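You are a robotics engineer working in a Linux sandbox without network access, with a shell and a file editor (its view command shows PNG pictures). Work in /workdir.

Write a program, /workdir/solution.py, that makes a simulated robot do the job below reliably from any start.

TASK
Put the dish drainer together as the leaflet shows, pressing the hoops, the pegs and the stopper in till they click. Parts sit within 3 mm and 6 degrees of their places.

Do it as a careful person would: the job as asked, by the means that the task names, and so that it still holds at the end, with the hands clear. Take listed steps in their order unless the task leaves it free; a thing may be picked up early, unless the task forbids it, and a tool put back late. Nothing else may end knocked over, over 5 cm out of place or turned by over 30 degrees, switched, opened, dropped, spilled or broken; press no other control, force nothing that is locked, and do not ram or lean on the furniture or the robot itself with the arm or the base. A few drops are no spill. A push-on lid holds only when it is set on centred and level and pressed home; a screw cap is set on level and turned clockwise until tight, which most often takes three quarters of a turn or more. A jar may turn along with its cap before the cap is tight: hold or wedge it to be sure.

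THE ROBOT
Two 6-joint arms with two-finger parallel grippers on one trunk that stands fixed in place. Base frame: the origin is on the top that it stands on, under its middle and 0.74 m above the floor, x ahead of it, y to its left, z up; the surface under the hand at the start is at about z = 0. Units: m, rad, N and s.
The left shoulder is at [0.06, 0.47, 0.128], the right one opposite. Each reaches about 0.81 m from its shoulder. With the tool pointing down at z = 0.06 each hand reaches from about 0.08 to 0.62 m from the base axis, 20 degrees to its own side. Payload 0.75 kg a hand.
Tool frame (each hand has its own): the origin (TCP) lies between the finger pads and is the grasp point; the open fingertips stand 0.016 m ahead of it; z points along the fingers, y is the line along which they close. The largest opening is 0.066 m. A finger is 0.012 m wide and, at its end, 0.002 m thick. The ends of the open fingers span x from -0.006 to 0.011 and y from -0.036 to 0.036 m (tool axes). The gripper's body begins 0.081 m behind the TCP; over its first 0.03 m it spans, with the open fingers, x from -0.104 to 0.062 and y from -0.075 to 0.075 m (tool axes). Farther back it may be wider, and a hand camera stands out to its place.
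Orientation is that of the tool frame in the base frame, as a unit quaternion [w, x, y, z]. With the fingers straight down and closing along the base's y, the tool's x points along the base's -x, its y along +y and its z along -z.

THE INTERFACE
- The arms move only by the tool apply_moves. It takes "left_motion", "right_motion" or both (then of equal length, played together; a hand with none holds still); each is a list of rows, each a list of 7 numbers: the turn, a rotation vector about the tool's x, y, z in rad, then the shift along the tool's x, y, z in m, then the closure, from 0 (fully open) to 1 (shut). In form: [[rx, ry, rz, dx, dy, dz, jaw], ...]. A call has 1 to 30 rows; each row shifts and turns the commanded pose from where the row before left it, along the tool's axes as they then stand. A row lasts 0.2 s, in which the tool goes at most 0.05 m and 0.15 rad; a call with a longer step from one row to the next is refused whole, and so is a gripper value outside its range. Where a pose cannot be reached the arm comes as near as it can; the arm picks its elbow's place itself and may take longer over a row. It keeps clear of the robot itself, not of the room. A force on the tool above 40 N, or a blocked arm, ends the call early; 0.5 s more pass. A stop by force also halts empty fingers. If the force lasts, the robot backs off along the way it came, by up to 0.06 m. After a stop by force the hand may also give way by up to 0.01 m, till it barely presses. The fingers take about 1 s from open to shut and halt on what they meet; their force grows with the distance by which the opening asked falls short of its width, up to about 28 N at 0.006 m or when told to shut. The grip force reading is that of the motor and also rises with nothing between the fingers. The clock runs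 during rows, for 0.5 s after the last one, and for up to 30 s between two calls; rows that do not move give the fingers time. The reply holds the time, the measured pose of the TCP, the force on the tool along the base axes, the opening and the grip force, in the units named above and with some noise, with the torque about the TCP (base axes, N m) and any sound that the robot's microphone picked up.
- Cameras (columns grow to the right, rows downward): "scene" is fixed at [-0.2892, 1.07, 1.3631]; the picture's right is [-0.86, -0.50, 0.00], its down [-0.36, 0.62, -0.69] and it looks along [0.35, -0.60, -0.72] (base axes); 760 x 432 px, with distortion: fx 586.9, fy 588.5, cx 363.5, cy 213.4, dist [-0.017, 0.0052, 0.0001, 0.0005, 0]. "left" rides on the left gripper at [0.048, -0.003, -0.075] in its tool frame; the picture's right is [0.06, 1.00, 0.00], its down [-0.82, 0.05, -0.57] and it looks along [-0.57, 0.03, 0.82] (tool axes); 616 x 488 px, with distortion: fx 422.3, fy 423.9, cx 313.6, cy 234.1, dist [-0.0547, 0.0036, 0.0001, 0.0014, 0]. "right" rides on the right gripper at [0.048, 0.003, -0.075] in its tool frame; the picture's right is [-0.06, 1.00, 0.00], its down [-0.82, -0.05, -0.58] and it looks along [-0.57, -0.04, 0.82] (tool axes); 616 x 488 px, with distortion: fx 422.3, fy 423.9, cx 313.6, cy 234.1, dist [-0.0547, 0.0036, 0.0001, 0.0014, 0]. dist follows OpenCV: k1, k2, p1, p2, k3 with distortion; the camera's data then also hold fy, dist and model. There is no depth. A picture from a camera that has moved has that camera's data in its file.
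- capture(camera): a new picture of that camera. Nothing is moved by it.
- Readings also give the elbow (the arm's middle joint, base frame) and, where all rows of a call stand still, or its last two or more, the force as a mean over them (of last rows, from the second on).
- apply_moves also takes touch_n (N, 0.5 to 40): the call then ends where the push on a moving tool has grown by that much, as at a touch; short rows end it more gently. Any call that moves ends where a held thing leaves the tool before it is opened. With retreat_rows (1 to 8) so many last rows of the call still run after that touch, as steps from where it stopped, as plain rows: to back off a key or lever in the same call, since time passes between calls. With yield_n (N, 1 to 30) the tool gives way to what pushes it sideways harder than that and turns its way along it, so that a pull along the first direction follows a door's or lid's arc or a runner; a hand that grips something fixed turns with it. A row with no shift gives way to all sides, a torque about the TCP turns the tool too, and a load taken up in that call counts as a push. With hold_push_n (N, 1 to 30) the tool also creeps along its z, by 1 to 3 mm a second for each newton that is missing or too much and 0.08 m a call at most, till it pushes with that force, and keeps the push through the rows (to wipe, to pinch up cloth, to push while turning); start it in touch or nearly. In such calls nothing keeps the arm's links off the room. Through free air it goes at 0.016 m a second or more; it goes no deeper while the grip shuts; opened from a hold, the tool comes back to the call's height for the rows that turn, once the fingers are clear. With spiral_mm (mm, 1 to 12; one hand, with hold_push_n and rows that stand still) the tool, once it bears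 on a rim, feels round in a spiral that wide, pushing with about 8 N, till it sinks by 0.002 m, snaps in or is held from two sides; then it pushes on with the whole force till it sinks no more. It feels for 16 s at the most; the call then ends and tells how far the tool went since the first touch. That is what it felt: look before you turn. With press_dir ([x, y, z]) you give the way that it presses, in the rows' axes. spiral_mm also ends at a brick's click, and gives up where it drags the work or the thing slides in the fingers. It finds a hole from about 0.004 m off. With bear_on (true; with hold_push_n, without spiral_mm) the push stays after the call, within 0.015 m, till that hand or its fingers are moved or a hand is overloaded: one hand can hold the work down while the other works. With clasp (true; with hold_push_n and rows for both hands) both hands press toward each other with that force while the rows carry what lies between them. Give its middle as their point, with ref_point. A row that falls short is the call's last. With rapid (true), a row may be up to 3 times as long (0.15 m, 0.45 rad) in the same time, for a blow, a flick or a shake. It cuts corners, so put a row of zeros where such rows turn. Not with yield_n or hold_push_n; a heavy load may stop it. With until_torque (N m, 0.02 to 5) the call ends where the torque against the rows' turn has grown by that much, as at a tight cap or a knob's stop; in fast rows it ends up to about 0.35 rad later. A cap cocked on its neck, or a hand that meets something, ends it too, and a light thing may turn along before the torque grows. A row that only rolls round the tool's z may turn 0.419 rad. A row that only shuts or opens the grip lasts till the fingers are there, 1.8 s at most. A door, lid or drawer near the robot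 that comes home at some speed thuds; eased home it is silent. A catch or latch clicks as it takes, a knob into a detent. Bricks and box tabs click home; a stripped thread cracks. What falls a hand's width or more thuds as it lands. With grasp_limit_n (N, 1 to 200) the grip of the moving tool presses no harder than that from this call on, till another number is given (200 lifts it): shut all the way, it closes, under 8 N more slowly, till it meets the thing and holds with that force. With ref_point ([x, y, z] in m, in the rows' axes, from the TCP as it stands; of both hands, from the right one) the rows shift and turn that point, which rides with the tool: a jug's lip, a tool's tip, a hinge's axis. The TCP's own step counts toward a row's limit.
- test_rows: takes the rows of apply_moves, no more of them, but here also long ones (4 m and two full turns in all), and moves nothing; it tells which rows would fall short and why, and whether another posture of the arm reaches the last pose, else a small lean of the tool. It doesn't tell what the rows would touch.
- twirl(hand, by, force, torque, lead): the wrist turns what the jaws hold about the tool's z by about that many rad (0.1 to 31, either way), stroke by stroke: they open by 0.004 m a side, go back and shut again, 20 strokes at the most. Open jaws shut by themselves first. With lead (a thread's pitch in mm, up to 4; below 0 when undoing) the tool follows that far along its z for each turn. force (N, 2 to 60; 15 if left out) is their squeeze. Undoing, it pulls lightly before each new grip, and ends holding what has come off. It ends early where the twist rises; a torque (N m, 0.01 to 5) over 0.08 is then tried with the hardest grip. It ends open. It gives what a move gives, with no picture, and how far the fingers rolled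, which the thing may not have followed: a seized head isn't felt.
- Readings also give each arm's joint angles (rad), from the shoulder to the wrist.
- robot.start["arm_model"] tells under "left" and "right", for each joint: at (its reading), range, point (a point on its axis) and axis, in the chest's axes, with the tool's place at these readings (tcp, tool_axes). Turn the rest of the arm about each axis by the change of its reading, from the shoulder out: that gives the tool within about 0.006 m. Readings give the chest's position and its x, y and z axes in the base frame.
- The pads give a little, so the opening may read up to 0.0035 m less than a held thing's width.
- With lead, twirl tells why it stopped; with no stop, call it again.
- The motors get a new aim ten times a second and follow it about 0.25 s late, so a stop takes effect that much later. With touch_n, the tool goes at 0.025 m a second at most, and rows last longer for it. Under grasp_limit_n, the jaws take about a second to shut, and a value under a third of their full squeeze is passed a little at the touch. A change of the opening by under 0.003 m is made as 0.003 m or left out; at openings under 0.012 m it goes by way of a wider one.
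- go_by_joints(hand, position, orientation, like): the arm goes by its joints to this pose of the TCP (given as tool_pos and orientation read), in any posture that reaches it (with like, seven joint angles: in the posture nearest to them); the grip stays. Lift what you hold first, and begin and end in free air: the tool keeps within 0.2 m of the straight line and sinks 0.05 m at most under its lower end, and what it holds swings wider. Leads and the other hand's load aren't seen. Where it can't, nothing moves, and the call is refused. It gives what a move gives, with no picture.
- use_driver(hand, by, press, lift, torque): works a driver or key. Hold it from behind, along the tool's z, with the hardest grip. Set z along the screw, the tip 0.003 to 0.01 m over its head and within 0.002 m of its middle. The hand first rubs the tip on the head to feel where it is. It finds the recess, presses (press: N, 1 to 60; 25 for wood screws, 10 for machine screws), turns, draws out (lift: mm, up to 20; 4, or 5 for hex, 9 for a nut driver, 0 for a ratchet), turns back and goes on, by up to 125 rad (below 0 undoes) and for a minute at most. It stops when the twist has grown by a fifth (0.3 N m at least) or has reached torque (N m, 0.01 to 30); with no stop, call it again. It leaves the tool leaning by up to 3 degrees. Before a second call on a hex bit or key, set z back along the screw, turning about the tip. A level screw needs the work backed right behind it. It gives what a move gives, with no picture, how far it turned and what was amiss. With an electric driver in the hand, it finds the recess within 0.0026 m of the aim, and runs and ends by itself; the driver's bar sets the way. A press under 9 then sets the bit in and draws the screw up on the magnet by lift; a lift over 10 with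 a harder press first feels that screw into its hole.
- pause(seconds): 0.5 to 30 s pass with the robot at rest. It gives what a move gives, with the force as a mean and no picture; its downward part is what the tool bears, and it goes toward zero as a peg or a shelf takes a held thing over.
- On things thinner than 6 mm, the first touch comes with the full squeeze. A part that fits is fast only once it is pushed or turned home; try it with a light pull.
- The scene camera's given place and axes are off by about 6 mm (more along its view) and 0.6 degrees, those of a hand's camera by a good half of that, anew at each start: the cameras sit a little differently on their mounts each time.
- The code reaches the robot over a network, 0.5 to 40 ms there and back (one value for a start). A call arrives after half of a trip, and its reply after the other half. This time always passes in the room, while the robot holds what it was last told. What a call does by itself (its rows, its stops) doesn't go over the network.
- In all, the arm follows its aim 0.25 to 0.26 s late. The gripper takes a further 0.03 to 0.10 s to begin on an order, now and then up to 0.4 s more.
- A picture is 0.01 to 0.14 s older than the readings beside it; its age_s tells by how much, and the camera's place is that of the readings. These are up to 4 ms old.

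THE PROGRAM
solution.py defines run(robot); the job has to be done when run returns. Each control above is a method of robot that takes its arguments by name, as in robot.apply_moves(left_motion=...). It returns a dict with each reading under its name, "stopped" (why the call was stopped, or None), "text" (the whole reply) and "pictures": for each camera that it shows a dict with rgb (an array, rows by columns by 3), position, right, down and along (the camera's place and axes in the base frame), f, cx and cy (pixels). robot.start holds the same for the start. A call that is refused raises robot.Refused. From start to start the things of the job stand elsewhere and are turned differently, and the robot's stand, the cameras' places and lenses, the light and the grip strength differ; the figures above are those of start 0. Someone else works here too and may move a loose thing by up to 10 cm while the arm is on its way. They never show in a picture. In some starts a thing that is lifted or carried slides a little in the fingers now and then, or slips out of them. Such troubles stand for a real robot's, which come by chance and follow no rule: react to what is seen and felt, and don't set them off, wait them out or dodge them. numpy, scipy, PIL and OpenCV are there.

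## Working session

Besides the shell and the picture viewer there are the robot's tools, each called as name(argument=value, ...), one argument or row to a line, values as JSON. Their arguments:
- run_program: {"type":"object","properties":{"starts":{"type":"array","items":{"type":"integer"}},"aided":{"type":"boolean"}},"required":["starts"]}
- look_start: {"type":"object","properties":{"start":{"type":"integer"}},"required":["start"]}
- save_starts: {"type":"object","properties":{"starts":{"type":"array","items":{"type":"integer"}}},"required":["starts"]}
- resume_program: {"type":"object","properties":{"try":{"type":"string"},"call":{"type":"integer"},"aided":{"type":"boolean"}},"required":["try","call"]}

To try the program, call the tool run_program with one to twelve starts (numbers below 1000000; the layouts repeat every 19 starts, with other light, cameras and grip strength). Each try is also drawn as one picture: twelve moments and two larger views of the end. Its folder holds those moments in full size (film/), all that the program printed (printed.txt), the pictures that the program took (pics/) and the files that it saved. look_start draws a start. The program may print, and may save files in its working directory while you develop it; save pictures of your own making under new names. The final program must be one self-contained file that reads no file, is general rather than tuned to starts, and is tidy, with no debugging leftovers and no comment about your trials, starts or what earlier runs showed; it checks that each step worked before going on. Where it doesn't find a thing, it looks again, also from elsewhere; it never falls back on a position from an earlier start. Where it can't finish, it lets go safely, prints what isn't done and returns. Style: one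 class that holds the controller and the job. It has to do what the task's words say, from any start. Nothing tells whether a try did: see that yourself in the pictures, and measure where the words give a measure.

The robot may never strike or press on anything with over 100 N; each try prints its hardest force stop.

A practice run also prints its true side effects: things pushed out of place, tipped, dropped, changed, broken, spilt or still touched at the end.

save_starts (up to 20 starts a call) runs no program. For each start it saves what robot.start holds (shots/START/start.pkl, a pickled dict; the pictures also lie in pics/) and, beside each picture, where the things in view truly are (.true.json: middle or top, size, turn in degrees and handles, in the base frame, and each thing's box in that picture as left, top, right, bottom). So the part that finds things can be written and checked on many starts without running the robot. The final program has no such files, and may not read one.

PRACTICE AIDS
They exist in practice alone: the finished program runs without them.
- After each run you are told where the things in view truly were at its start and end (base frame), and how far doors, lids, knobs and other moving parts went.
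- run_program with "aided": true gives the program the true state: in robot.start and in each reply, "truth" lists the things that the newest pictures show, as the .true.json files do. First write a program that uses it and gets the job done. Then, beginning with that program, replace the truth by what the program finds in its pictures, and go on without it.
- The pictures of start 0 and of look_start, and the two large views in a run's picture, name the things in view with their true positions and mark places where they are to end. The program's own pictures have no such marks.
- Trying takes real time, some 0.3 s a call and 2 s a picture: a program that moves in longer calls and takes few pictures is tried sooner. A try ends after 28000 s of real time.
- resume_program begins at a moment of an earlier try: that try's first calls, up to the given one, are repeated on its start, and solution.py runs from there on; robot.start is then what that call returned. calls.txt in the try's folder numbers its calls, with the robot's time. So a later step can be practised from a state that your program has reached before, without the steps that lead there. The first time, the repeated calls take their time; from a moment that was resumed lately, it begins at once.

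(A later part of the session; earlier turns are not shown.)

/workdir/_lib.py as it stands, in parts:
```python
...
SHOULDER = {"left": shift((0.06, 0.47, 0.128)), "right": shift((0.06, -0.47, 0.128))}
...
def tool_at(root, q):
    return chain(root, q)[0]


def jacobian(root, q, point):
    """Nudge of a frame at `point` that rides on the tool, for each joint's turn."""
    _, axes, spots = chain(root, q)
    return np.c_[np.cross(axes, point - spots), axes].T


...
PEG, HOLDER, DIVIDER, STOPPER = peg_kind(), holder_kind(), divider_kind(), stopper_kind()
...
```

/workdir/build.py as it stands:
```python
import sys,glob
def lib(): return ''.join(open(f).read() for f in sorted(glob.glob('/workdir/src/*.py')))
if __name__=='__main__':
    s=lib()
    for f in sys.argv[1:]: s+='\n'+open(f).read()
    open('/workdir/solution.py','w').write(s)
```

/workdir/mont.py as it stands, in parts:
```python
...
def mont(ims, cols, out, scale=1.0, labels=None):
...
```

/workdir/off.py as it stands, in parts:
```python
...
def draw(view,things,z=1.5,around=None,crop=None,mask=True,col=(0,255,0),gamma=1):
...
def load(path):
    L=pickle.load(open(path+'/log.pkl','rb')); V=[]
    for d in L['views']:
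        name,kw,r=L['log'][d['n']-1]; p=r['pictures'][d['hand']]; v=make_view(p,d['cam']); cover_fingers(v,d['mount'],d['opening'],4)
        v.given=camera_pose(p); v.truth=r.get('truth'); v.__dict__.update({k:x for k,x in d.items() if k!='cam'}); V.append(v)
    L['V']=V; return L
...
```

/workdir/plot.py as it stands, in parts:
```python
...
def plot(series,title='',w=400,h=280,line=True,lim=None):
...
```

```bash
cd /workdir && cat dev/rec.py dev/e2.py dev/e4.py; cat mock.py t7.py; cat off.py; cat plot.py mont.py; ls; ls runs runs/005
```

```text
import pickle, time, traceback
np.set_printoptions(precision=2, suppress=True, linewidth=200)
class Rec:
    def __init__(s, robot):
        s.robot=robot; s.start=robot.start; s.Refused=robot.Refused; s.log=[]; s.n=0
    def __getattr__(s, name):
        def call(**kw):
            r=getattr(s.robot,name)(**kw); s.n+=1
            s.log.append((name,kw,{k:v for k,v in r.items() if k!='pictures' or name=='capture'})); return r
        return call
def extra(r): return [l for l in r['text'].split('\n') if l and not l.startswith(('t:','left','right','chest'))]
class Dev(Job):
    def __init__(s, robot):
        s.views=[]; s.live=[]; s.tag=''; s.moves=[]; s.t0=time.time(); super().__init__(robot)
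    def look(s, arm):
        v=super().look(arm); s.views.append(dict(n=s.robot.n,hand=arm.hand,cam=v.cam,mount=arm.mount,opening=arm.opening,tag=s.tag,tools=[a.tool for a in s.arms],openings=[a.opening for a in s.arms],base=s.base,parts=[(p.kind.name,p.pose) for p in s.parts],held=[a.held and (a.held.kind.name,a.held.pose) for a in s.arms],qs=[a.q for a in s.arms],v=Record(cam=v.cam))); s.live.append(v); return v
    def send(s, arm, aims, **o):
        q0=arm.q
        try: super().send(arm,aims,**o)
        finally:
            s.moves.append((s.robot.n,arm.hand,q0-arm.offsets,arm.q-arm.offsets,arm.aim,np.array(aims),s.tag))
            if extra(s.reply): print('   #',s.robot.n,extra(s.reply))
    def note(s,*w):
        if w[0]=='calibrate':
            x=w[3]; k=3+18*(w[1]=='right')
            if w[2]>=9: print("cal",s.robot.n,w[1],w[2],'off',x[k:k+6]/DEG,'mount',x[k+6:k+9]/MM,x[k+9:k+12]/DEG,'root',x[k+12:k+15]/MM,'base',x[:2]/MM,round(x[2]/DEG,2),'rms %.2f'%w[4][36:].std(),'%.0fs'%(time.time()-s.t0))
        else: print(s.robot.n,'%.0fs'%(time.time()-s.t0),*w)
    def dump(s):
        for d,v in zip(s.views,s.live): d['anchored']=v.cam; d.pop('v')
        pickle.dump(dict(start=s.robot.start,log=s.robot.log,views=s.views,fixtures={k:m for k,(f,m) in s.fixtures.items()},moves=s.moves,base=s.base,cal={a.hand:(a.offsets,a.mount,a.given_mount,a.root) for a in s.arms}),open('log.pkl','wb'))
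def run(robot):
    job=Dev(Rec(robot))
    try: exp(job)
    except Exception: traceback.print_exc(file=__import__('sys').stdout)
    finally: job.dump()
def seat_it(job,arm,seat):
    part=arm.held; kind=part.kind; job.tag='hover '+kind.name
    T=job.tool_over(arm,seat,0); keep=job.balls_of(arm,solve_joints(arm.root,np.array([T,T@shift(-EZ*STAND_OFF)]))).reshape(-1,4)
    views=job.observe(arm.other,part,3,keep)
    for v in views: print('   single',end=' '); f=fit([v],kind.form,part.pose,stiffness(3*MM,3*DEG),job.surroundings(arm.other,[part]),(10,7,5,3,2,2)); print(f.hits,round(f.share,2),gap(f.pose,part.pose)*UNITS)
    job.refit(part,views,arm.other,stiffness(3*MM,3*DEG)); job.look(arm)
    foot=at(part.in_hand,kind.feet.mean(0))
    err=lambda: gap(part.pose@shift(kind.feet.mean(0)),job.seat_pose(seat)@shift(kind.feet.mean(0)))*UNITS
    for h in (9,6,3):
        job.line(arm,job.tool_over(arm,seat,seat.depth+h*MM),0.003); print('  down',err())
    job.settle(arm,job.tool_over(arm,seat,seat.depth+3*MM),foot); print('  settled',err())
    job.tag='over '+kind.name; job.anchored_look(arm.other)
    for h in np.r_[seat.depth-np.array([0,3,6])*MM,np.arange(seat.depth-10*MM,0.004,-0.015)]:
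        job.line(arm,job.tool_over(arm,seat,h),0.003); print('  in %.0f'%(h/MM),err(),np.array(job.reply[arm.hand+'_wrist_force']))
    job.tag='press '+kind.name; A=tool_at(arm.root,arm.aim+arm.offsets); more=None; f0=job.reply[arm.hand+'_wrist_force'][2]
    for i in range(1,25):
        q=solve_joints(arm.root,shift(-EZ*0.0025*i)@A)-arm.offsets; job.send(arm,[q,q,q]); F=np.array(job.reply[arm.hand+'_wrist_force'])
        print('  press %.1f'%(i*2.5),err(),F,(arm.aim+arm.offsets-arm.q)*1e3,'%.1f'%(arm.opening/MM))
        if 'click' in job.reply['text'] and more is None: more=2
        if more is not None:
            more-=1
            if more<0: break
        if length(F)>(31 if seat.clicks else 14): break
    job.anchored_look(arm.other)
    q=arm.q-arm.offsets-arm.lag.mean(0); job.send(arm,np.linspace(arm.aim,q,4)[1:]); job.draw_back(arm)
    part.seat=seat; seat.part=part; job.tag='seated '+kind.name
    job.refit(part,job.observe(arm.other,part,2),arm.other,stiffness(3*MM,3*DEG)); print('  RESULT',err())
def exp(job):
    for arm in job.arms: job.regain_aim(arm)
    job.survey(job.calibrate())
    S=job.steps
    for seat in (S[2][0],S[1][3],S[0][0],S[4][0],S[5][0],S[3][2]):
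        free=[p for p in job.parts if p.kind is seat.kind and p.seat is None]
        try:
            job.tag='pick '+seat.kind.name
            pr=job.prospects(free[0],seat); part,arm,turn,grip=job.best_pick(free,pr); job.pick(part,arm,turn,grip); job.look(arm); arm=job.bring(arm,seat,pr)
            seat_it(job,arm,seat)
        except Setback as e:
            print('SETBACK',e)
            if 'no hand' not in str(e): break
def both(job,paths):
    rows={}
    for arm,path in zip(job.arms,paths):
        P=tool_at(arm.given_root,np.vstack([arm.aim,path])); S=inv(P[:-1])@P[1:]
        rows[arm.hand+'_motion']=np.c_[rotvec(S[:,:3,:3]),S[:,:3,3],np.zeros(len(S))].tolist(); arm.aim=path[-1]
    job.take_readings(job.robot.apply_moves(**rows))
    DATA.append((job.tag,0,[(a.aim,a.q,np.r_[job.reply[a.hand+'_wrist_force'],job.reply[a.hand+'_ft_torque']]) for a in job.arms]))
DATA=[]
def exp(job):
    print(job.robot.start['text'])
    print(job.robot.test_rows(left_motion=[[0,0,0,0,0,0.01,0]])['text'])
    print(job.robot.test_rows(left_motion=[[0,0,0,-1,0,0.0,0]])['text'])
    for arm in job.arms: job.regain_aim(arm)
    print(job.reply['text'])
    Q=[solve_joints(a.root,pose(DOWN,(0.33,s*0.09,0.2))) for a,s in zip(job.arms,(1,-1))]
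    job.tag='go'; both(job,[np.linspace(a.aim,q,11)[1:] for a,q in zip(job.arms,Q)])
    W=np.eye(6)[5]*0.04
    for j,s in ((3,1),(4,1),(0,.6),(2,1.6)):
        job.tag='j%d'%j
        for d in np.r_[np.arange(1,17),np.arange(15,-10,-1),np.arange(-8,1)]:
            q,p=[q+d*s*1e-3*np.eye(6)[j] for q in Q]; both(job,[np.array([q,q]),np.array([p+W,p])])
    pickle.dump(DATA,open('data.pkl','wb'))
from off import *
class MockRobot:
    Refused=RuntimeError
    def __init__(s,k):
        s.start=pickle.load(open(f'shots/{k}/start.pkl','rb')); s.M={h:read_tool(s.start,h) for h in HANDS}; s.o={h:OPEN for h in HANDS}; s.n=0; s.rows=0
    def reply(s):
        r=dict(stopped=None,text='',t=0); s.n+=1
        for h in HANDS:
            r[h+'_tool_pos']=s.M[h][:3,3]; r[h+'_orientation']=np.roll(Rotation.from_matrix(s.M[h][:3,:3]).as_quat(),1); r[h+'_opening']=s.o[h]; r[h+'_joint angles']=[0]*7; r[h+'_finger_force']=0; r[h+'_wrist_force']=[0,0,0]
        return r
    def go_by_joints(s,hand,position,orientation,like=None):
        s.M[hand]=pose(Rotation.from_quat(np.roll(orientation,-1)).as_matrix(),position); return s.reply()
    def apply_moves(s,left_motion=(),right_motion=(),**kw):
        for h,rows in zip(HANDS,(left_motion,right_motion)):
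            for r in rows:
                assert length(np.array(r[:3]))<=.15 and length(np.array(r[3:6]))<=.05
                s.M[h]=s.M[h]@pose(rot(r[:3]),r[3:6]); s.o[h]=OPEN*(1-r[6]); s.rows+=1
        return s.reply()
    def capture(s,camera):
        p=dict(s.start['pictures'][camera]); C=s.M[camera]@inv(read_tool(s.start,camera))@camera_pose(p)
        p.update(position=C[:3,3],right=C[:3,0],down=C[:3,1],along=C[:3,2]); s.n+=1; return dict(pictures={camera:p})
from mock import *
exec(open('dev/rec.py').read())
LAG*=0
TR=pickle.load(open('truth19.pkl','rb'))
NAMES={'glass peg':PEG,'low plate hoop':LOW_HOOP,'tall plate hoop':TALL_HOOP,'cutlery holder':HOLDER,'cutlery divider':DIVIDER}
def setup(k,cls):
    job=cls(Rec(MockRobot(k))); T=TR[k]; rng=np.random.default_rng(k)
    for arm in job.arms: job.regain_aim(arm)
    b=[t for t in T if 'base' in t['name']][0]; job.base=upright(*b['centre'][:2],BASE_LEVEL,b['yaw']*DEG); del job.fixtures['unseen']
    far=at(job.base,np.array([(x,y,0) for x in(-1,1) for y in(-1,1)])*np.r_[BASE_HALF,0])[:,0].max()
    job.fixtures['leaflet']=LEAFLET,upright(max(far+.022,.48),b['centre'][1],0,0)
    def row(n): 
        C=np.array(sorted([t['centre'] for t in T if n in t['name']])); return C,np.arctan2(*(C[-1]-C[0])[1::-1])
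    C,a=row('peg'); tray=upright(*C[0,:2],0,a)@shift(mm(110,-88,0)); job.fixtures['tray']=TRAY,tray
    C,a=row('hoop'); rack=upright(*C[0,:2],0,a)@shift(mm(135,0,0)); job.fixtures['rack']=RACK,rack
    add=lambda kind,M: job.parts.append(Record(kind=kind,pose=M,in_hand=None,setting=0.,seat=None))
    for kind,M in STANDS['tray']: add(kind,tray@M)
    for i in range(7): kind,M=STANDS['rack'][2*i+(i>3)]; add(kind,rack@M)
    H=[t for t in T if 'holder' in t['name']]
    for t in H: add(HOLDER,upright(*t['centre'],t['yaw']*DEG)@pose(about(0,t['tilt']*DEG)))
    for kind,n,z,R in((HOLDER,2-len(H),.057,np.eye(3)),(STOPPER,1,.0215,about(1,110*DEG))):
        while n:
            M=tray@shift((rng.uniform(-.13,.16),rng.uniform(-.1,.1),z))@pose(about(2,rng.uniform(0,7))@R)
            if solid_gaps(gather([(p.kind.form,p.pose) for p in job.parts]),placed(M,kind.balls)).min()>.008: add(kind,M); n-=1
    return job
class M(Dev):
    def route(s,arm,goal,around):
        w=super().route(arm,goal,around)
        if w is None and 0:
            ld=s.load_of(arm)
            for q in(arm.q,goal):
                S=np.vstack([q,s.stations(arm,q)]); print(tool_at(arm.root,q)[:3,2:].T.ravel(),q,'\n room',joint_room(S),'\n gap',s.clearance(arm,S,around,load=ld)*1e3)
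        return w
    def refit(s,*a,**k): return True
    def look(s,arm): return arm.view
    def set_jaws(s,arm,w,**o): super().set_jaws(arm,w or s.w,**o)
    def take(s,arm,part,grip): s.w=part.kind.widths[grip]; super().take(arm,part,grip)
    def note(s,*w):
        if w[0]=='pick': s.line_.append('%s %s %.1f t%s'%(w[1][:4],w[2][0],w[3],w[4].split()[-1]))
        if w[0]=='pass': s.line_[-1]+=' >%s t%s'%(w[1][0],w[3].split()[-1])
if __name__=='__main__':
  for k in map(int,sys.argv[1:]):
    job=setup(k,M); job.line_=[]; t=time.time()
    for step in job.steps:
        for seat in step:
            free=[p for p in job.parts if p.kind is seat.kind and p.seat is None]; part=free[0]
            try:
                pr=job.prospects(free[0],seat); part,arm,turn,grip=job.best_pick(free,pr); job.pick(part,arm,turn,grip); arm=job.bring(arm,seat,pr)
                job.line(arm,job.tool_over(arm,seat,0)); job.draw_back(arm)
            except Setback as e:
                job.line_.append('!!'+str(e))
                for a in job.arms: a.held=None; job.follow(a,np.linspace(a.q,HOME[a.hand],40))
            part.seat=seat; seat.part=part; part.pose=job.seat_pose(seat)
    print(k,'yaw %.0f'%(yaw_of(job.base)/DEG),'%.0fs'%(time.time()-t),job.robot.n,' | '.join(job.line_),flush=True)
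import build,pickle,time,json,sys,glob
from mont import mont
open('/workdir/_lib.py','w').write(build.lib()); exec(compile(build.lib(),'/workdir/_lib.py','exec'))
np.set_printoptions(precision=2,suppress=True,linewidth=200)
def draw(view,things,z=1.5,around=None,crop=None,mask=True,col=(0,255,0),gamma=1):
    src=view.rgb[:,:,::-1]
    if gamma!=1: src=(255*(src/255.)**gamma).astype(np.uint8)
    im=cv2.resize(src,None,fx=z,fy=z,interpolation=cv2.INTER_CUBIC)
    for form,M in things:
        k=samples(view,form,M,around); P,out,_=edges_from(form,at(inv(M),view.cam[:3,3])); _,uv,n=edge_pixels(view,form,k,M,P[k],out[k])
        for u,m in zip(uv,n):
            t=np.array([-m[1],m[0]])*1.0; a=((u-t+0.5)*z-0.5)*16; b=((u+t+0.5)*z-0.5)*16
            cv2.line(im,tuple(a.astype(int).tolist()),tuple(b.astype(int).tolist()),col,1,cv2.LINE_AA,4)
    if mask:
        cs,_=cv2.findContours(cv2.resize((~view.free).astype(np.uint8),im.shape[1::-1],interpolation=cv2.INTER_NEAREST),cv2.RETR_LIST,cv2.CHAIN_APPROX_SIMPLE); cv2.drawContours(im,cs,-1,(255,0,255),1)
    if crop is not None:
        x,y,w,h=[int(c*z) for c in crop]; x=max(0,min(x,im.shape[1]-w)); y=max(0,min(y,im.shape[0]-h)); im=im[y:y+h,x:x+w]
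    return im
def load(path):
    L=pickle.load(open(path+'/log.pkl','rb')); V=[]
    for d in L['views']:
        name,kw,r=L['log'][d['n']-1]; p=r['pictures'][d['hand']]; v=make_view(p,d['cam']); cover_fingers(v,d['mount'],d['opening'],4)
        v.given=camera_pose(p); v.truth=r.get('truth'); v.__dict__.update({k:x for k,x in d.items() if k!='cam'}); V.append(v)
    L['V']=V; return L
def recal(L,dz=0):
    for v in L['V']:
        off,mount,gm,root=L['cal'][v.hand]; v.q=solve_joints(SHOULDER[v.hand],v.given@inv(gm)); v.cam=shift(EZ*dz)@tool_at(root,v.q+off)@mount; v.mount=mount; cover_fingers(v,mount,v.opening,4)
import cv2,numpy as np
COL=[(200,0,0),(0,0,220),(0,150,0),(0,140,220),(180,0,180),(120,120,0),(0,0,0),(100,100,255)]
def plot(series,title='',w=400,h=280,line=True,lim=None):
    im=np.full((h,w,3),255,np.uint8); X=np.concatenate([s[0] for s in series]); Y=np.concatenate([s[1] for s in series])
    x0,x1,y0,y1=lim or (X.min(),X.max(),Y.min(),Y.max()); px=lambda x,y:(int(35+(x-x0)/(x1-x0+1e-9)*(w-45)),int(h-18-(y-y0)/(y1-y0+1e-9)*(h-38)))
    def ticks(a,b):
        s=10**np.floor(np.log10((b-a)/2+1e-9)); s=s*(1 if (b-a)/s<8 else 2 if (b-a)/s<16 else 5); return np.arange(np.ceil(a/s),b/s+1e-6)*s
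    for t in ticks(x0,x1): cv2.line(im,px(t,y0),px(t,y1),(225,225,225)); cv2.putText(im,'%g'%t,(px(t,y0)[0]-8,h-4),0,.35,(0,0,0))
    for t in ticks(y0,y1): cv2.line(im,px(x0,t),px(x1,t),(225,225,225)); cv2.putText(im,'%g'%t,(2,px(x0,t)[1]+3),0,.35,(0,0,0))
    for i,(x,y) in enumerate(series):
        P=[px(a,b) for a,b in zip(x,y)]
        for p in P: cv2.circle(im,p,2,COL[i%8],-1)
        if line:
            for a,b in zip(P,P[1:]): cv2.line(im,a,b,COL[i%8],1,cv2.LINE_AA)
    cv2.putText(im,title,(38,13),0,.42,(0,0,0)); return im
import cv2, numpy as np, sys
def mont(ims, cols, out, scale=1.0, labels=None):
    ims=[cv2.imread(i) if isinstance(i,str) else i for i in ims]
    ims=[cv2.resize(i,None,fx=scale,fy=scale,interpolation=cv2.INTER_CUBIC if scale>1 else cv2.INTER_AREA) for i in ims]
    h=max(i.shape[0] for i in ims); w=max(i.shape[1] for i in ims)
    rows=(len(ims)+cols-1)//cols
    M=np.zeros((rows*h,cols*w,3),np.uint8)
    for k,i in enumerate(ims):
        if i.ndim==2: i=cv2.cvtColor(i,cv2.COLOR_GRAY2BGR)
        i=i.copy()
        if labels: cv2.putText(i,str(labels[k]),(4,16),0,0.55,(0,0,255),2)
        M[k//cols*h:k//cols*h+i.shape[0],k%cols*w:k%cols*w+i.shape[1]]=i
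    cv2.imwrite(out,M)
if __name__=='__main__':
    out,cols,scale=sys.argv[1],int(sys.argv[2]),float(sys.argv[3])
    mont(sys.argv[4:],cols,out,scale,[s.split('/')[-1][:-4] for s in sys.argv[4:]])
_lib.py
a1.py
a2.py
a3.py
a4.py
a5.py
a6.py
a7.py
an1.py
an2.py
an3.py
build.py
dev
holders.pkl
kin.py
m1.py
m2.py
m3.py
m4.py
m5.py
m6.py
m7.py
m8.py
m9.py
mock.py
mont.py
o1.txt
o2.txt
off.py
old
pf.py
pics
plot.py
runs
shots
solution.py
src
start0
t3.py
t4.py
t5.py
t6.py
t7.py
t7d.py
truth19.pkl
v
runs:
002_start0
003_start6
004_start0
004_start6
005_start0
005_start1
006_start0
006_start1
006_start2
007_start0
007_start1ls: cannot access 'runs/005': No such file or directory
```

View /workdir/start0/pics/000_scene.png

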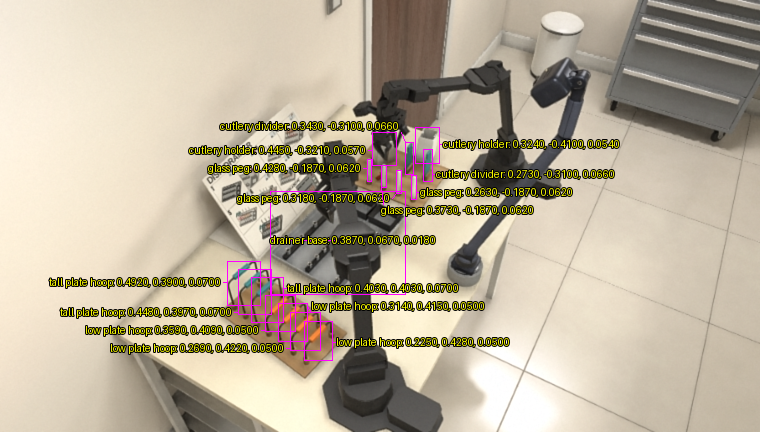

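```bash
cd /workdir && cut -c1-190 runs/005_start0/printed.txt | grep -v "anchor\|found" | head -230
```

```text
cal 22 left 9 off [ 0.01  0.09  0.62 -0.34  3.51  2.43] mount [ 1.23  1.16 -2.22] [-0.25 -0.05  0.03] root [-0.  -0.   2.3] base [372.38  66.29] -93.87 rms 1.33 58s
cal 43 right 9 off [ 0.01  0.19 -0.12  2.63 -0.78 -2.  ] mount [ 0.5  -0.2   0.45] [-0.24 -0.26 -0.03] root [-1.71 -1.65  0.97] base [380.2   72.77] -92.99 rms 1.05 111s
43 117s leaflet 151 0.94375 [0.54 0.07 0.  ]
55 148s board rack 507 0.6926229508196722
68 180s board tray 357 0.6918604651162791
69 190s loose holder 299 0.8846153846153846
69 195s loose holder 247 0.894927536231884
69 197s loose stopper 223 0.9612068965517241
69 198s pick low hoop left 0.12 w12 at [ 0.   1.5 37. ] tilt 0
72 210s refit low hoop 22 0.85 [-0.3  -0.06  0.44 -0.16  0.23  0.37]
76 214s at grip [-0.11  0.17 -0.16  0.1   0.22  0.01]
77 215s shut 0.011 0.012 27.9 [-0.11  0.17 -0.36  0.1   0.22  0.01]
   single 62 0.89 [-0.02  0.13 -0.96  1.27  0.51  0.3 ]
   single 51 0.98 [-0.81  0.04 -0.31  1.03  0.34  0.08]
   single 65 0.82 [-0.46 -0.34 -0.58  0.88  0.25  0.38]
87 253s refit low hoop 173 0.86 [-0.09  0.16 -0.76  1.03  0.35  0.06]
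  down [-1.02  0.21 18.48  0.7   0.59 -0.02]
  down [-1.36  0.41 15.45  0.47  0.59 -0.02]
  down [-0.98  0.36 14.42  0.13  0.24  0.33]
  settled [-0.82 -0.38 16.75 -0.1   0.13  0.1 ]
  in 14 [-1.66  0.18 11.55  0.12  0.36 -0.25] [ 0.9 -0.3  3.6]
  in 11 [-1.57  0.18 11.45  0.12  0.37 -0.25] [ 0.8 -1.2  3.9]
  in 8 [ 0.22  0.64  5.93  0.24  0.02 -0.23] [ 0.2 -2.3  3.6]
  press 2.5 [-0.09  1.07  3.54  0.24  0.01 -0.23] [ 1.1 -2.9  2.1] [-1.36  1.06 -2.57 -0.23 -5.4  -5.56] 11.0
  press 5.0 [ 0.47  0.63  1.9   0.13 -0.1  -0.22] [ 1.  -1.5  6.6] [-1.54  2.25 -1.42 -0.59 -4.94 -5.57] 11.0
  press 7.5 [ 0.85 -0.11  2.05  0.02 -0.22 -0.22] [ 1.2 -1.9 11.5] [-0.95  4.95  3.71 -1.05 -9.96 -4.74] 11.0
  press 10.0 [ 1.15 -1.71  1.59 -0.21 -0.34 -0.22] [ 3.4 -5.  15.7] [  0.22   6.47   8.46  -0.22 -11.85  -3.79] 11.0
  press 12.5 [ 1.99 -3.27  1.19 -0.56 -0.57 -0.22] [ 3.5 -4.3 15.9] [  0.54   9.66  10.77   0.34 -10.06  -3.64] 11.0
  press 15.0 [ 2.24 -4.43  1.09 -0.89 -0.8  -0.1 ] [ 1.5 -6.1 19.7] [ 1.46 15.3  10.32  0.69 -8.05 -0.8 ] 11.0
  press 17.5 [ 2.24 -4.98  0.28 -1.01 -0.8  -0.1 ] [ 1.  -3.8 19.5] [  1.43  17.31  13.1    2.02 -11.27  -1.26] 11.0
  press 20.0 [ 2.5  -5.42 -0.66 -1.12 -0.92 -0.22] [-0.3 -2.8 19.5] [  1.73  20.05  14.3    1.71 -12.43  -2.79] 11.0
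  press 22.5 [ 2.5  -4.92 -3.93 -1.01 -0.92 -0.21] [ 1.4 -2.8 18. ] [  1.85  19.35  12.78   0.32 -11.77  -2.12] 9.2
  press 25.0 [ 2.79 -5.28 -4.94 -1.12 -0.92 -0.1 ] [-0.2 -2.7 21.5] [  1.05  21.19  15.13   1.63 -14.39  -1.36] 9.0
  press 27.5 [ 3.12 -5.76 -6.71 -1.35 -1.15 -0.21] [ 1.  -3.2 20.1] [ 1.56 25.27 11.21  0.93 -8.94 -2.58] 8.5
  press 30.0 [ 3.49 -6.09 -8.04 -1.46 -1.27 -0.09] [-0.3 -2.8 21.2] [ 1.66 27.78 11.38  0.37 -8.8  -0.21] 8.5
  press 32.5 [ 3.58 -6.09 -8.44 -1.46 -1.27 -0.09] [-0.7 -1.7 23.2] [  1.45  30.36  14.86   0.36 -14.87  -0.33] 8.5
  press 35.0 [ 4.4  -6.79 -9.3  -1.69 -1.49 -0.2 ] [-2.1  0.  25.5] [  1.32  34.09  14.65  -0.27 -12.8   -2.17] 8.3
  press 37.5 [  4.56  -7.02 -11.03  -1.81  -1.61  -0.31] [-0.6 -1.1 23.6] [  1.53  36.85  13.    -0.55 -11.11  -3.81] 8.0
  press 40.0 [  4.76  -7.01 -11.93  -1.8   -1.61  -0.2 ] [-1.6  0.7 23.6] [  1.2   38.81  15.7   -0.7  -15.76  -2.  ] 7.7
  press 42.5 [  5.52  -6.78 -16.41  -1.81  -1.6   -0.31] [-1.4 -0.3 22.8] [ -0.62  35.9   13.17  -0.26 -10.35  -6.  ] 6.7
  press 45.0 [  5.61  -6.74 -17.32  -1.8   -1.72  -0.19] [-1.9  0.1 23.7] [  0.32  39.2   13.67  -2.4  -12.9   -2.09] 6.5
  press 47.5 [  5.91  -7.   -21.11  -1.8   -1.73  -0.18] [-1.5  0.2 23.8] [ 0.16 36.77 12.89 -2.39 -9.69 -2.21] 5.7
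  press 50.0 [  6.3   -7.08 -21.72  -1.81  -1.85  -0.18] [-1.5  1.6 24.4] [  0.62  39.77  14.92  -4.31 -13.36  -0.87] 5.5
  press 52.5 [  6.77  -7.05 -25.91  -1.81  -1.84  -0.29] [-1.4  0.3 23.4] [-0.38 37.16 12.99 -4.03 -8.82 -3.95] 4.7
  press 55.0 [  7.05  -7.29 -26.44  -1.92  -1.96  -0.18] [-2.7  1.2 24.2] [ -0.23  41.37  13.34  -4.65 -10.57  -1.44] 4.7
  press 57.5 [  7.25  -7.57 -28.23  -1.92  -1.96  -0.17] [-2.5  1.6 24.6] [ -0.21  41.67  15.47  -4.7  -12.99  -1.32] 4.3
  press 60.0 [  7.72  -7.41 -31.93  -1.92  -2.08  -0.17] [-0.4 -0.4 24. ] [-0.2  40.96 12.19 -6.58 -7.77 -0.38] 3.5
134 342s refit low hoop 11 0.15 [ 1.41  0.45 -1.82  0.56  0.11 -0.2 ]
  RESULT [  8.07  -7.01 -31.14  -2.04  -2.07  -0.17]
134 348s pick peg right 0.29 w13 at [-1.3   0.   40.75] tilt 30
138 359s refit peg 34 0.94 [ 0.15  0.21  0.47  0.02  0.28 -0.  ]
142 363s at grip [-0.15 -0.21  0.19  0.13  0.1   0.02]
143 365s shut 0.0115 0.013000000000000001 28.1 [ 0.06 -0.31  0.09  0.22  0.09  0.19]
   single 33 0.72 [ 0.47  1.4   0.11  0.08 -0.13  0.  ]
   single 26 0.87 [-0.24 -0.    0.37 -0.07 -0.42  0.  ]
   single 31 0.97 [-0.31 -0.04  0.22 -0.22 -0.68  0.  ]
153 394s refit peg 91 0.83 [ 0.01 -0.28 -0.17  0.16 -0.11  0.  ]
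  down [-0.29 -0.99 21.37 -0.07  0.1  -0.12]
  down [-1.13 -1.77 15.27 -0.48  0.44 -0.08]
  down [-0.38 -0.75 11.9  -0.24  0.22  0.29]
  settled [-0.44 -0.89 15.17 -0.31  0.39 -0.17]
  in 14 [ 0.47 -0.43 15.46 -0.05 -0.02 -0.08] [11.8 13.5  2.2]
  in 11 [ 1.11 -0.09  8.33 -0.11 -0.19 -0.12] [3.4 2.7 3.1]
  in 8 [ 0.41  0.12  7.    0.16  0.03 -0.06] [10.8 14.2  1.3]
  press 2.5 [ 0.48  0.17  6.59  0.2  -0.07 -0.08] [10.7 13.6  1. ] [  0.15 -46.91  -4.38   4.54  -2.37  -4.63] 11.8
  press 5.0 [ 0.72  0.58  5.3   0.35 -0.13 -0.08] [ 9.9 12.7  1.4] [  0.38 -45.94  -2.92   3.64  -2.16  -4.39] 11.8
  press 7.5 [ 0.53  0.46  4.    0.35 -0.13 -0.09] [10.5 12.4  1.3] [  0.21 -44.98  -0.64   3.83  -5.43  -4.74] 11.8
  press 10.0 [ 0.39  0.    1.89  0.4  -0.26 -0.09] [11.1 13.1  2. ] [ -0.04 -40.8   -7.54   5.44  -0.57  -5.48] 11.8
  press 12.5 [ 0.44  0.37  1.91  0.5  -0.22 -0.07] [10.6 12.5  3.4] [  0.51 -40.25  -0.37   2.84  -7.29  -3.75] 11.8
  press 15.0 [ 0.53  0.57  1.91  0.5  -0.22 -0.06] [8.9 9.  1.7] [  0.42 -40.32   8.14   2.67 -15.74  -3.48] 11.8
  press 17.5 [ 1.17  1.23  1.83  0.89 -0.57 -0.05] [ 8.2 10.6  4.7] [  0.35 -33.13   0.29   3.42  -5.98  -3.82] 11.8
  press 20.0 [ 1.77  1.55  1.62  0.98 -0.8  -0.04] [ 8.2 11.2  5. ] [ -0.19 -30.67   2.23   6.    -6.56  -4.75] 11.8
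  press 22.5 [ 1.93  2.24  1.66  1.23 -0.82 -0.02] [8.8 9.8 5.7] [  0.57 -28.3    5.33   2.43  -8.38  -2.66] 11.8
  press 25.0 [ 2.67  3.23  1.67  1.43 -1.01  0.02] [7.6 9.8 7.3] [  0.38 -27.21  10.14   2.57  -9.49  -2.19] 11.8
  press 27.5 [ 3.16  3.71  1.69  1.62 -1.18  0.01] [7.2 9.1 6.7] [  0.43 -24.16  11.62   2.81  -9.72  -2.41] 11.8
  press 30.0 [ 3.87  4.35  1.61  1.85 -1.47  0.02] [9.2 9.4 8.3] [  0.1  -19.96   9.92   4.49  -5.76  -3.05] 11.8
  press 32.5 [ 4.05  4.58  1.63  2.01 -1.56  0.07] [6.6 9.  9.6] [  0.49 -16.39  10.92   3.11  -7.16  -1.4 ] 11.8
  press 35.0 [ 4.43  4.54  1.53  2.05 -1.66  0.05] [4.  4.7 8.8] [  0.58 -14.03  14.17   4.19 -11.08  -1.73] 11.8
  press 37.5 [ 5.65  6.11  1.38  2.44 -2.01  0.07] [ 8.2  9.3 11.3] [  0.32 -11.48  14.15   4.92  -4.54  -2.03] 11.8
  press 40.0 [ 6.2   6.78  1.3   2.62 -2.09  0.02] [ 8.   8.9 11.2] [  0.62 -10.14  18.72   4.17  -7.12  -2.52] 11.8
  press 42.5 [ 6.65  7.04  1.33  2.87 -2.34 -0.11] [ 8.3  8.  13. ] [ 0.22 -4.13 14.17  6.97 -2.54 -6.57] 11.8
  press 45.0 [ 6.82  7.19  1.23  2.91 -2.44 -0.13] [ 7.3  8.  13.7] [-0.22 -1.68 17.25  8.46 -6.46 -7.65] 11.8
   # 185 ['heard: snap']
  press 47.5 [ 5.95  6.07  0.63  2.91 -2.44 -0.15] [ 3.9  4.6 15.5] [-0.22  5.74 10.46  8.74 -7.11 -8.08] 11.8
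  press 50.0 [ 6.13  6.3   0.66  3.07 -2.53 -0.1 ] [ 2.   2.7 16.1] [ 0.17  9.65 10.87  7.32 -8.23 -6.37] 11.8
  press 52.5 [ 6.23  6.5   0.66  3.07 -2.53 -0.1 ] [-3.  -1.6 16.8] [  0.08  10.72  17.44   7.1  -15.86  -6.08] 11.8
  press 55.0 [ 6.2   6.64  0.55  3.1  -2.52 -0.2 ] [-2.2 -2.8 18.9] [ -0.25  12.45  22.4    7.86 -22.45  -8.46] 11.8
  press 57.5 [ 6.67  7.05  0.49  3.32 -2.78 -0.23] [-1.2 -0.7 18.5] [ -0.69  17.85  18.7   10.04 -18.26 -10.4 ] 11.8
  press 60.0 [ 6.76  7.49  0.44  3.41 -2.94  0.16] [-4.5 -4.8 18.9] [ -0.26  21.53  19.23   6.08 -19.13  -0.87] 11.8
198 467s refit peg 64 0.7 [-3.25 -3.13  0.9  -3.36  2.68 -0.01]
  RESULT [-0.11 -0.1   0.84 -0.26 -0.    0.01]
SETBACK no hand can take the stopper and seat it
198 474s pick holder right 0.03 w54 at [ 0.  -1.5 28. ] tilt 0
203 486s refit holder 45 0.75 [ 0.01 -0.39  0.77 -0.62 -0.04 -0.01]
209 491s at grip [ 0.29 -1.23  0.24 -0.02 -0.14  0.17]
210 493s shut 0.053 0.054 28.8 [ 0.27 -1.03 -0.38 -0.17 -0.07  0.02]
   single 23 0.64 [ 0.13  0.02  0.79 -0.97 -1.04 -0.52]
   single 10 1.0 [-0.36  0.19  0.24 -0.2  -0.36 -0.01]
   single 29 0.69 [ 0.62  0.1  -0.21 -0.5  -0.34 -0.17]
220 525s refit holder 65 0.72 [-0.31  1.1   0.22 -0.22 -0.29  0.25]
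  down [ 1.56  0.47 36.31 -0.33  0.13 -0.05]
  down [ 1.12 -0.09 35.32 -0.22  0.    0.04]
  down [ 0.86  0.46 33.47  0.12 -0.01 -0.22]
  settled [-0.31  0.13 33.96  0.11 -0.12 -0.11]
  in 31 [-0.94 -1.07 24.11 -0.66  0.6  -0.13] [-1.5 -1.9  1.5]
  in 28 [-0.23 -1.04 24.6  -0.55  0.36 -0.14] [10.5 12.7  1.6]
  in 25 [-0.33 -0.49 23.84 -0.21  0.22  0.29] [10.5 12.3  0.7]
  in 21 [ 0.2  -0.83 20.15 -0.   -0.01 -0.33] [10.3 12.4  1.7]
  in 6 [-1.06 -1.04  3.73 -0.13 -0.02 -0.11] [2.4 3.9 2.9]
  press 2.5 [-0.95 -1.89  1.01 -0.24 -0.02 -0.02] [ 0.8 -0.2  2.4] [ 2.49 -8.85  2.47  6.72 -4.37 -3.34] 53.0
  press 5.0 [-0.49 -1.06 -0.08 -0.14 -0.14 -0.03] [3.  2.3 5.2] [ 1.94 -8.63  6.82  7.2  -6.18 -4.21] 53.0
  press 7.5 [-0.02 -0.62 -0.18 -0.03 -0.26  0.08] [ 4.5  3.9 12.5] [ 1.87 -6.31 10.86  7.68 -9.7  -2.54] 53.0
  press 10.0 [ 0.04 -0.58 -0.37  0.08 -0.38  0.18] [ 4.4  4.6 16.2] [  1.67  -1.71  10.53   8.18 -11.14  -1.07] 53.0
245 560s refit holder 68 0.67 [-0.57 -0.25 -0.33 -0.38  0.33 -0.48]
  RESULT [-0.7  -1.05 -0.8  -0.3  -0.05 -0.29]
245 560s pick divider right 0.28 w8 at [ 0.15  0.   52.22] tilt 15
250 572s refit divider 16 0.67 [-0.21  0.12  0.42 -0.05  0.3  -0.28]
256 577s at grip [ 0.83 -0.32 -0.29  0.05 -0.01 -0.11]
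257 578s shut 0.007 0.008 28.1 [ 1.1  -0.75 -0.94 -0.21 -0.23 -0.  ]
   single 44 0.8 [-1.22  0.37  1.41 -0.08 -0.1   0.55]
   single 48 0.89 [-0.67  0.43  1.37 -0.6  -0.12  0.05]
   single 40 0.95 [-0.82 -0.02  1.06  0.12 -0.04  0.42]
267 603s refit divider 132 0.87 [-0.84 -0.2   0.92 -0.19 -0.13  0.25]
  down [-0.19  0.45 97.34 -0.3   0.11  0.08]
  down [-0.99 -0.77 93.74 -0.53  0.38 -0.07]
  down [-0.84  0.82 92.89  0.11  0.17  0.02]
  settled [ 0.01  2.39 98.3   0.42 -0.2   0.25]
  in 92 [ 0.48  1.6  94.58  0.26 -0.17  0.06] [ 9.4 10.6  4.1]
  in 89 [ 0.79  1.39 92.87  0.25 -0.33  0.02] [7.2 8.4 4.5]
  in 86 [ 0.81  3.32 92.84  0.81 -0.43 -0.02] [ 7.1  6.8 14.1]
  in 82 [ 1.35  4.64 92.7   1.36 -0.87 -0.04] [ 3.1  3.4 17.3]
  in 67 [ 4.47  5.34 91.72  2.72 -1.81 -0.35] [ 5.6  4.5 33.8]
   # 283 ['stops so far: 1, the hardest at 40 N', 'stopped in row 11 (right hand): the force on the tool passed its limit at 40 N (the readings are from after the stop); the commanded pose i
SETBACK the right arm was stopped: stopped in row 11 (right hand): the force on the tool passed its limit at 40 N (the readings are from after the stop); the commanded pose is now the measur
```

```bash
cd /workdir && cat a7.py; ls runs/005_start0 runs/005_start0/film | head -40
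```

```text
from off import *
from plot import plot
rows=[]
for p in ('003_start0','003_start1','004_start0','004_start1','005_start0','005_start1'):
    try: L=pickle.load(open(f'runs/{p}/log.pkl','rb'))
    except Exception as e: print(p,'none'); continue
    for m in L.get('moves',[]):
        n,hand,q0,q,aim,aims=m[:6]; tag=m[6] if len(m)>6 else ''
        if L['log'][n-1][2]['stopped']: break
        if 'press' in tag or len(aims)<5: continue
        d=aims[-1]-aims[-5]; mono=(np.abs(np.sign(np.diff(aims[-5:-1],axis=0)).sum(0))==3)&(np.abs(d)>.006)&(np.abs(q-q0)>.01)
        T,ax,sp=chain(SHOULDER[hand],q); rad=about(2,q[0])[:,0]
        rows.append((p,hand,q-aim,np.sign(d)*mono,(sp[2]-sp[0])@rad,(sp[3]-sp[0])@rad,(T[:3,3]-sp[0])@rad,np.cross(T[:3,3]-sp[3],-EZ)@ax.T))
print(len(rows))
E=np.array([r[2] for r in rows])*1e3; S=np.array([r[3] for r in rows]); el,wr,tc=(np.array([r[k] for r in rows]) for k in (4,5,6)); hd=np.array([r[7] for r in rows])
ims=[]
for j,x in ((0,wr),(1,(el+wr+tc)/3),(2,(wr+tc)/2-el),(3,hd[:,3]),(4,hd[:,4]),(5,wr)):
    ims.append(plot([(x[S[:,j]==s],E[S[:,j]==s,j]) for s in (1,-1)],f'j{j}',560,400,False))
    for s in (1,-1):
        m=S[:,j]==s; A=np.c_[np.ones(m.sum()),x[m]]; c=np.linalg.lstsq(A,E[m,j],rcond=None)[0]; print(j,s,m.sum(),c,'res %.1f'%(A@c-E[m,j]).std())
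        if j in(1,2): A=np.c_[np.ones(m.sum()),el[m],wr[m]-el[m],tc[m]-wr[m]]; c=np.linalg.lstsq(A,E[m,j],rcond=None)[0]; print('    ',c,'res %.1f'%(A@c-E[m,j]).std())
mont(ims,3,'v/a.png')
runs/005_start0:
calls.txt
film
film.png
log.pkl
pics
printed.txt
solution.py

runs/005_start0/film:
00_0s.png
01_33s.png
02_61s.png
03_94s.png
04_116s.png
05_153s.png
06_192s.png
07_243s.png
08_288s.png
09_361s.png
10_435s.png
11_532s.png
```

```bash
cd /workdir && cat pf.py | head -60; grep -n -i "stopper" runs/005_start1/printed.txt | head; python3 - <<'E'
import pickle
T=pickle.load(open('truth19.pkl','rb'))
for k in range(19):
    print(k,[(t['centre'],t['yaw'],t['tilt']) for t in T[k] if 'stopper' in t['name']])
print(T[0][0])
E
cat runs/005_start1/calls.txt | sed -n 1,5p
```

```text
from off import *
def truth_of(L):
    T={}
    for name,kw,r in L['log']:
        for t in r.get('truth') or []: T[(t['name'],tuple(t['centre']))]=t
    return list(T.values())
def world(L):
    t=[t for t in truth_of(L) if 'base' in t['name']][0]; return L['base']@inv(upright(*t['centre'][:2],0,t['yaw']*DEG))
def ortho(v,M,ax,rng,res=0.25,gamma=.8,step=10):
    a=np.arange(rng[0],rng[1],res); b=np.arange(rng[3],rng[2],-res); A,B=np.meshgrid(a,b); P=np.zeros(A.shape+(3,)); P[...,ax[0]]=A*MM; P[...,ax[1]]=B*MM
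    uv=project(v,at(M,P.reshape(-1,3))).reshape(A.shape+(2,)).astype(np.float32); im=cv2.remap(v.rgb,uv,None,cv2.INTER_CUBIC)[:,:,::-1]; im=(255*(im/255.)**gamma).astype(np.uint8).copy(); ov=im.copy()
    for t in range(-400,400,step):
        x=int((t-rng[0])/res); cv2.line(ov,(x,0),(x,2000),(255,0,0),1); cv2.putText(im,str(t),(x+1,im.shape[0]-3),0,.35,(0,0,255)); y=int((rng[3]-t)/res); cv2.line(ov,(0,y),(2000,y),(255,0,0),1); cv2.putText(im,str(t),(1,y-1),0,.35,(0,0,255))
    return cv2.addWeighted(im,.75,ov,.25,0)
def pfit(items,builder,g,fixed=(),sched=(8,8,6,5,4,3,3,2,2,2),pinfo=None,prior=3,quiet=False):
    """items: list of [views, M, around]"""
    names=[k for k in g if k not in fixed]; g=dict(g); pinfo=stiffness(.005,.05) if pinfo is None else pinfo; M0=[it[1] for it in items]
    for reach in sched:
        S=builder(Record(**g)); Sd=[builder(Record(**{**g,k:g[k]+.01})) for k in names]; rows=[]; n=len(items); N=6*n+len(names)
        for i,(V,M,around) in enumerate(items):
            for v in V:
                k=samples(v,S,M,around)
                if not len(k): continue
                uv,nm,_=expect(v,S,k,M); d,st,J=measure(v,S,k,M,reach); A=np.zeros((len(k),N)); A[:,6*i:6*i+6]=J
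                for j,s in enumerate(Sd): A[:,6*n+j]=np.sum((expect(v,s,k,M)[0]-uv)*nm,1)/.01*(st>0)
                rows.append((d,st,A))
        d,st,A=(np.concatenate(c) for c in zip(*rows)); x=np.zeros(N); P=np.zeros((N,N)); b=np.zeros(N)
        for i in range(n): P[6*i:6*i+6,6*i:6*i+6]=pinfo; b[6*i:6*i+6]=pinfo@gap(M0[i],items[i][1])
        P[6*n:,6*n:]=np.eye(len(names))/prior**2
        for c in(.8,.5,.3,.3):
            w=np.minimum(st/10,1)**2/(1+((d-A@x)/(c*reach))**2)**2; H=A.T@(A*w[:,None])+P; x=np.linalg.solve(H,A.T@(w*d)+b)
        for i in range(n): items[i][1]=nudge(items[i][1],x[6*i:6*i+6])
        for k,y in zip(names,x[6*n:]): g[k]+=y
    r=d-A@x; ok=(st>2.5)&(abs(r)<1); sd=dict(zip(names,np.sqrt(np.diag(np.linalg.inv(H)))[6*n:]))
    if not quiet: print('inl %.2f n %d sd %.2f'%(ok.mean(),len(ok),r[ok].std()),' '.join('%s=%.2f'%(k,g[k])+('(%.2f)'%sd[k] if k in sd and sd[k]>.15 else '') for k in g))
    return g
def crops(V,form,M,size=170,z=2.5,n=8,around=None,gamma=.8):
    c=[(len(samples(v,form,M,around))/length(v.cam[:3,3]-M[:3,3])**.7,i) for i,v in enumerate(V)]; out=[]
    for _,i in sorted(c,reverse=True)[:n]:
        u=project(V[i],M[:3,3]); out.append(draw(V[i],[(form,M)],z,around,(u[0]-size/2,u[1]-size/2,size,size),False,gamma=gamma))
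    return out
23:75 211s loose stopper 265 0.9532374100719424
24:75 211s found stopper [ 0.31 -0.3   0.02] [-0.09  0.93 -0.35]
122:196 485s pick stopper right 2.1 w28 at [ 5.22  0.   -8.85] tilt 105
123:200 498s refit stopper 12 0.27 [-3.73 -0.05 -0.31 -0.28  0.28  0.84]
124:SETBACK the stopper is not where it was
0 []
1 []
2 []
3 []
4 []
5 []
6 []
7 []
8 []
9 []
10 []
11 [([0.314, -0.327, 0.021], 18.0, 109)]
12 []
13 []
14 []
15 []
16 []
17 []
18 []
{'name': 'drainer base', 'centre': [0.387, 0.067, 0.018], 'size': [0.36, 0.26, 0.036], 'yaw': -94.0, 'tilt': 0, 'foot_top_z': [0.0, 0.036], 'box': [-14, -30, 441, 292]}
1 1.3 s go_by_joints
2 2.0 s go_by_joints
3 5.0 s apply_moves
4 6.9 s apply_moves
5 7.0 s capture
```

```bash
cd /workdir && cat > a8.py <<'E'
from pf import *
L=load('runs/005_start1'); V=L['V']
ims=[]
for v in V:
    if v.truth and any('stopper' in t['name'] for t in v.truth):
        t=[t for t in v.truth if 'stopper' in t['name']][0]; print(v.n,v.hand,v.tag,t['centre'],t['yaw'],t['tilt'])
v=[v for v in V if v.n==200][0]; M=[m for n,m in v.parts if n=='stopper'][0]; print(M, v.opening)
ims.append(draw(v,[(STOPPER.form,M)],1.2))
w=[v for v in V if v.hand=='right' and v.n<70][-1]
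ims.append(draw(w,[(STOPPER.form,M)],1.2))
mont(ims,2,'v/a.png')
E
OMP_NUM_THREADS=1 python3 a8.py
```

```text
[[-0.01  1.   -0.09  0.31]
 [ 0.35  0.09  0.93 -0.3 ]
 [ 0.94 -0.02 -0.35  0.02]
 [ 0.    0.    0.    1.  ]] 0.066
```

View /workdir/v/a.png

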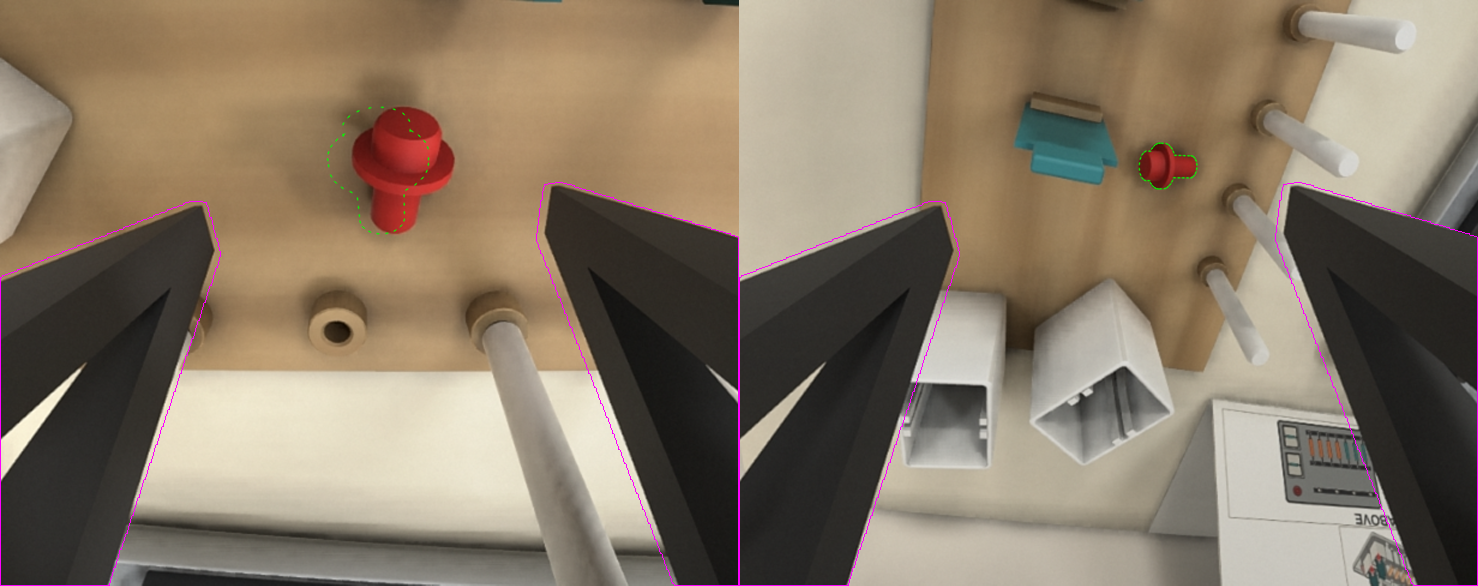

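```bash
cd /workdir && cat > a9.py <<'E'
from off import *
from plot import plot
ims=[]
S=[[] for j in range(6)]
for p in ('005_start0','005_start1'):
    L=pickle.load(open(f'runs/{p}/log.pkl','rb')); G={}
    for n,hand,q0,q,aim,aims,tag in L['moves']:
        r=L['log'][n-1][2]
        if r['stopped']: break
        if not tag.startswith(('press','over')) or 'divider' in tag: continue
        w=np.r_[r[hand+'_wrist_force'],r[hand+'_ft_torque']]; T=tool_at(SHOULDER[hand],q)
        G.setdefault(tag.split(' ',1)[1],[]).append(np.r_[-jacobian(SHOULDER[hand],q,T[:3,3]).T@w,(aim-q)*1e3])
    for k,g in G.items():
        g=np.array(g)
        for j in range(6): S[j].append((g[:,j],g[:,6+j]))
        print(p,k)
mont([plot(S[j],f'j{j}: aim-q (mrad) vs torque read (Nm)',520,380,False) for j in range(6)],3,'v/a.png')
E
OMP_NUM_THREADS=1 python3 a9.py
```

```text
005_start0 low hoop
005_start0 peg
005_start0 holder
005_start1 low hoop
005_start1 peg
```

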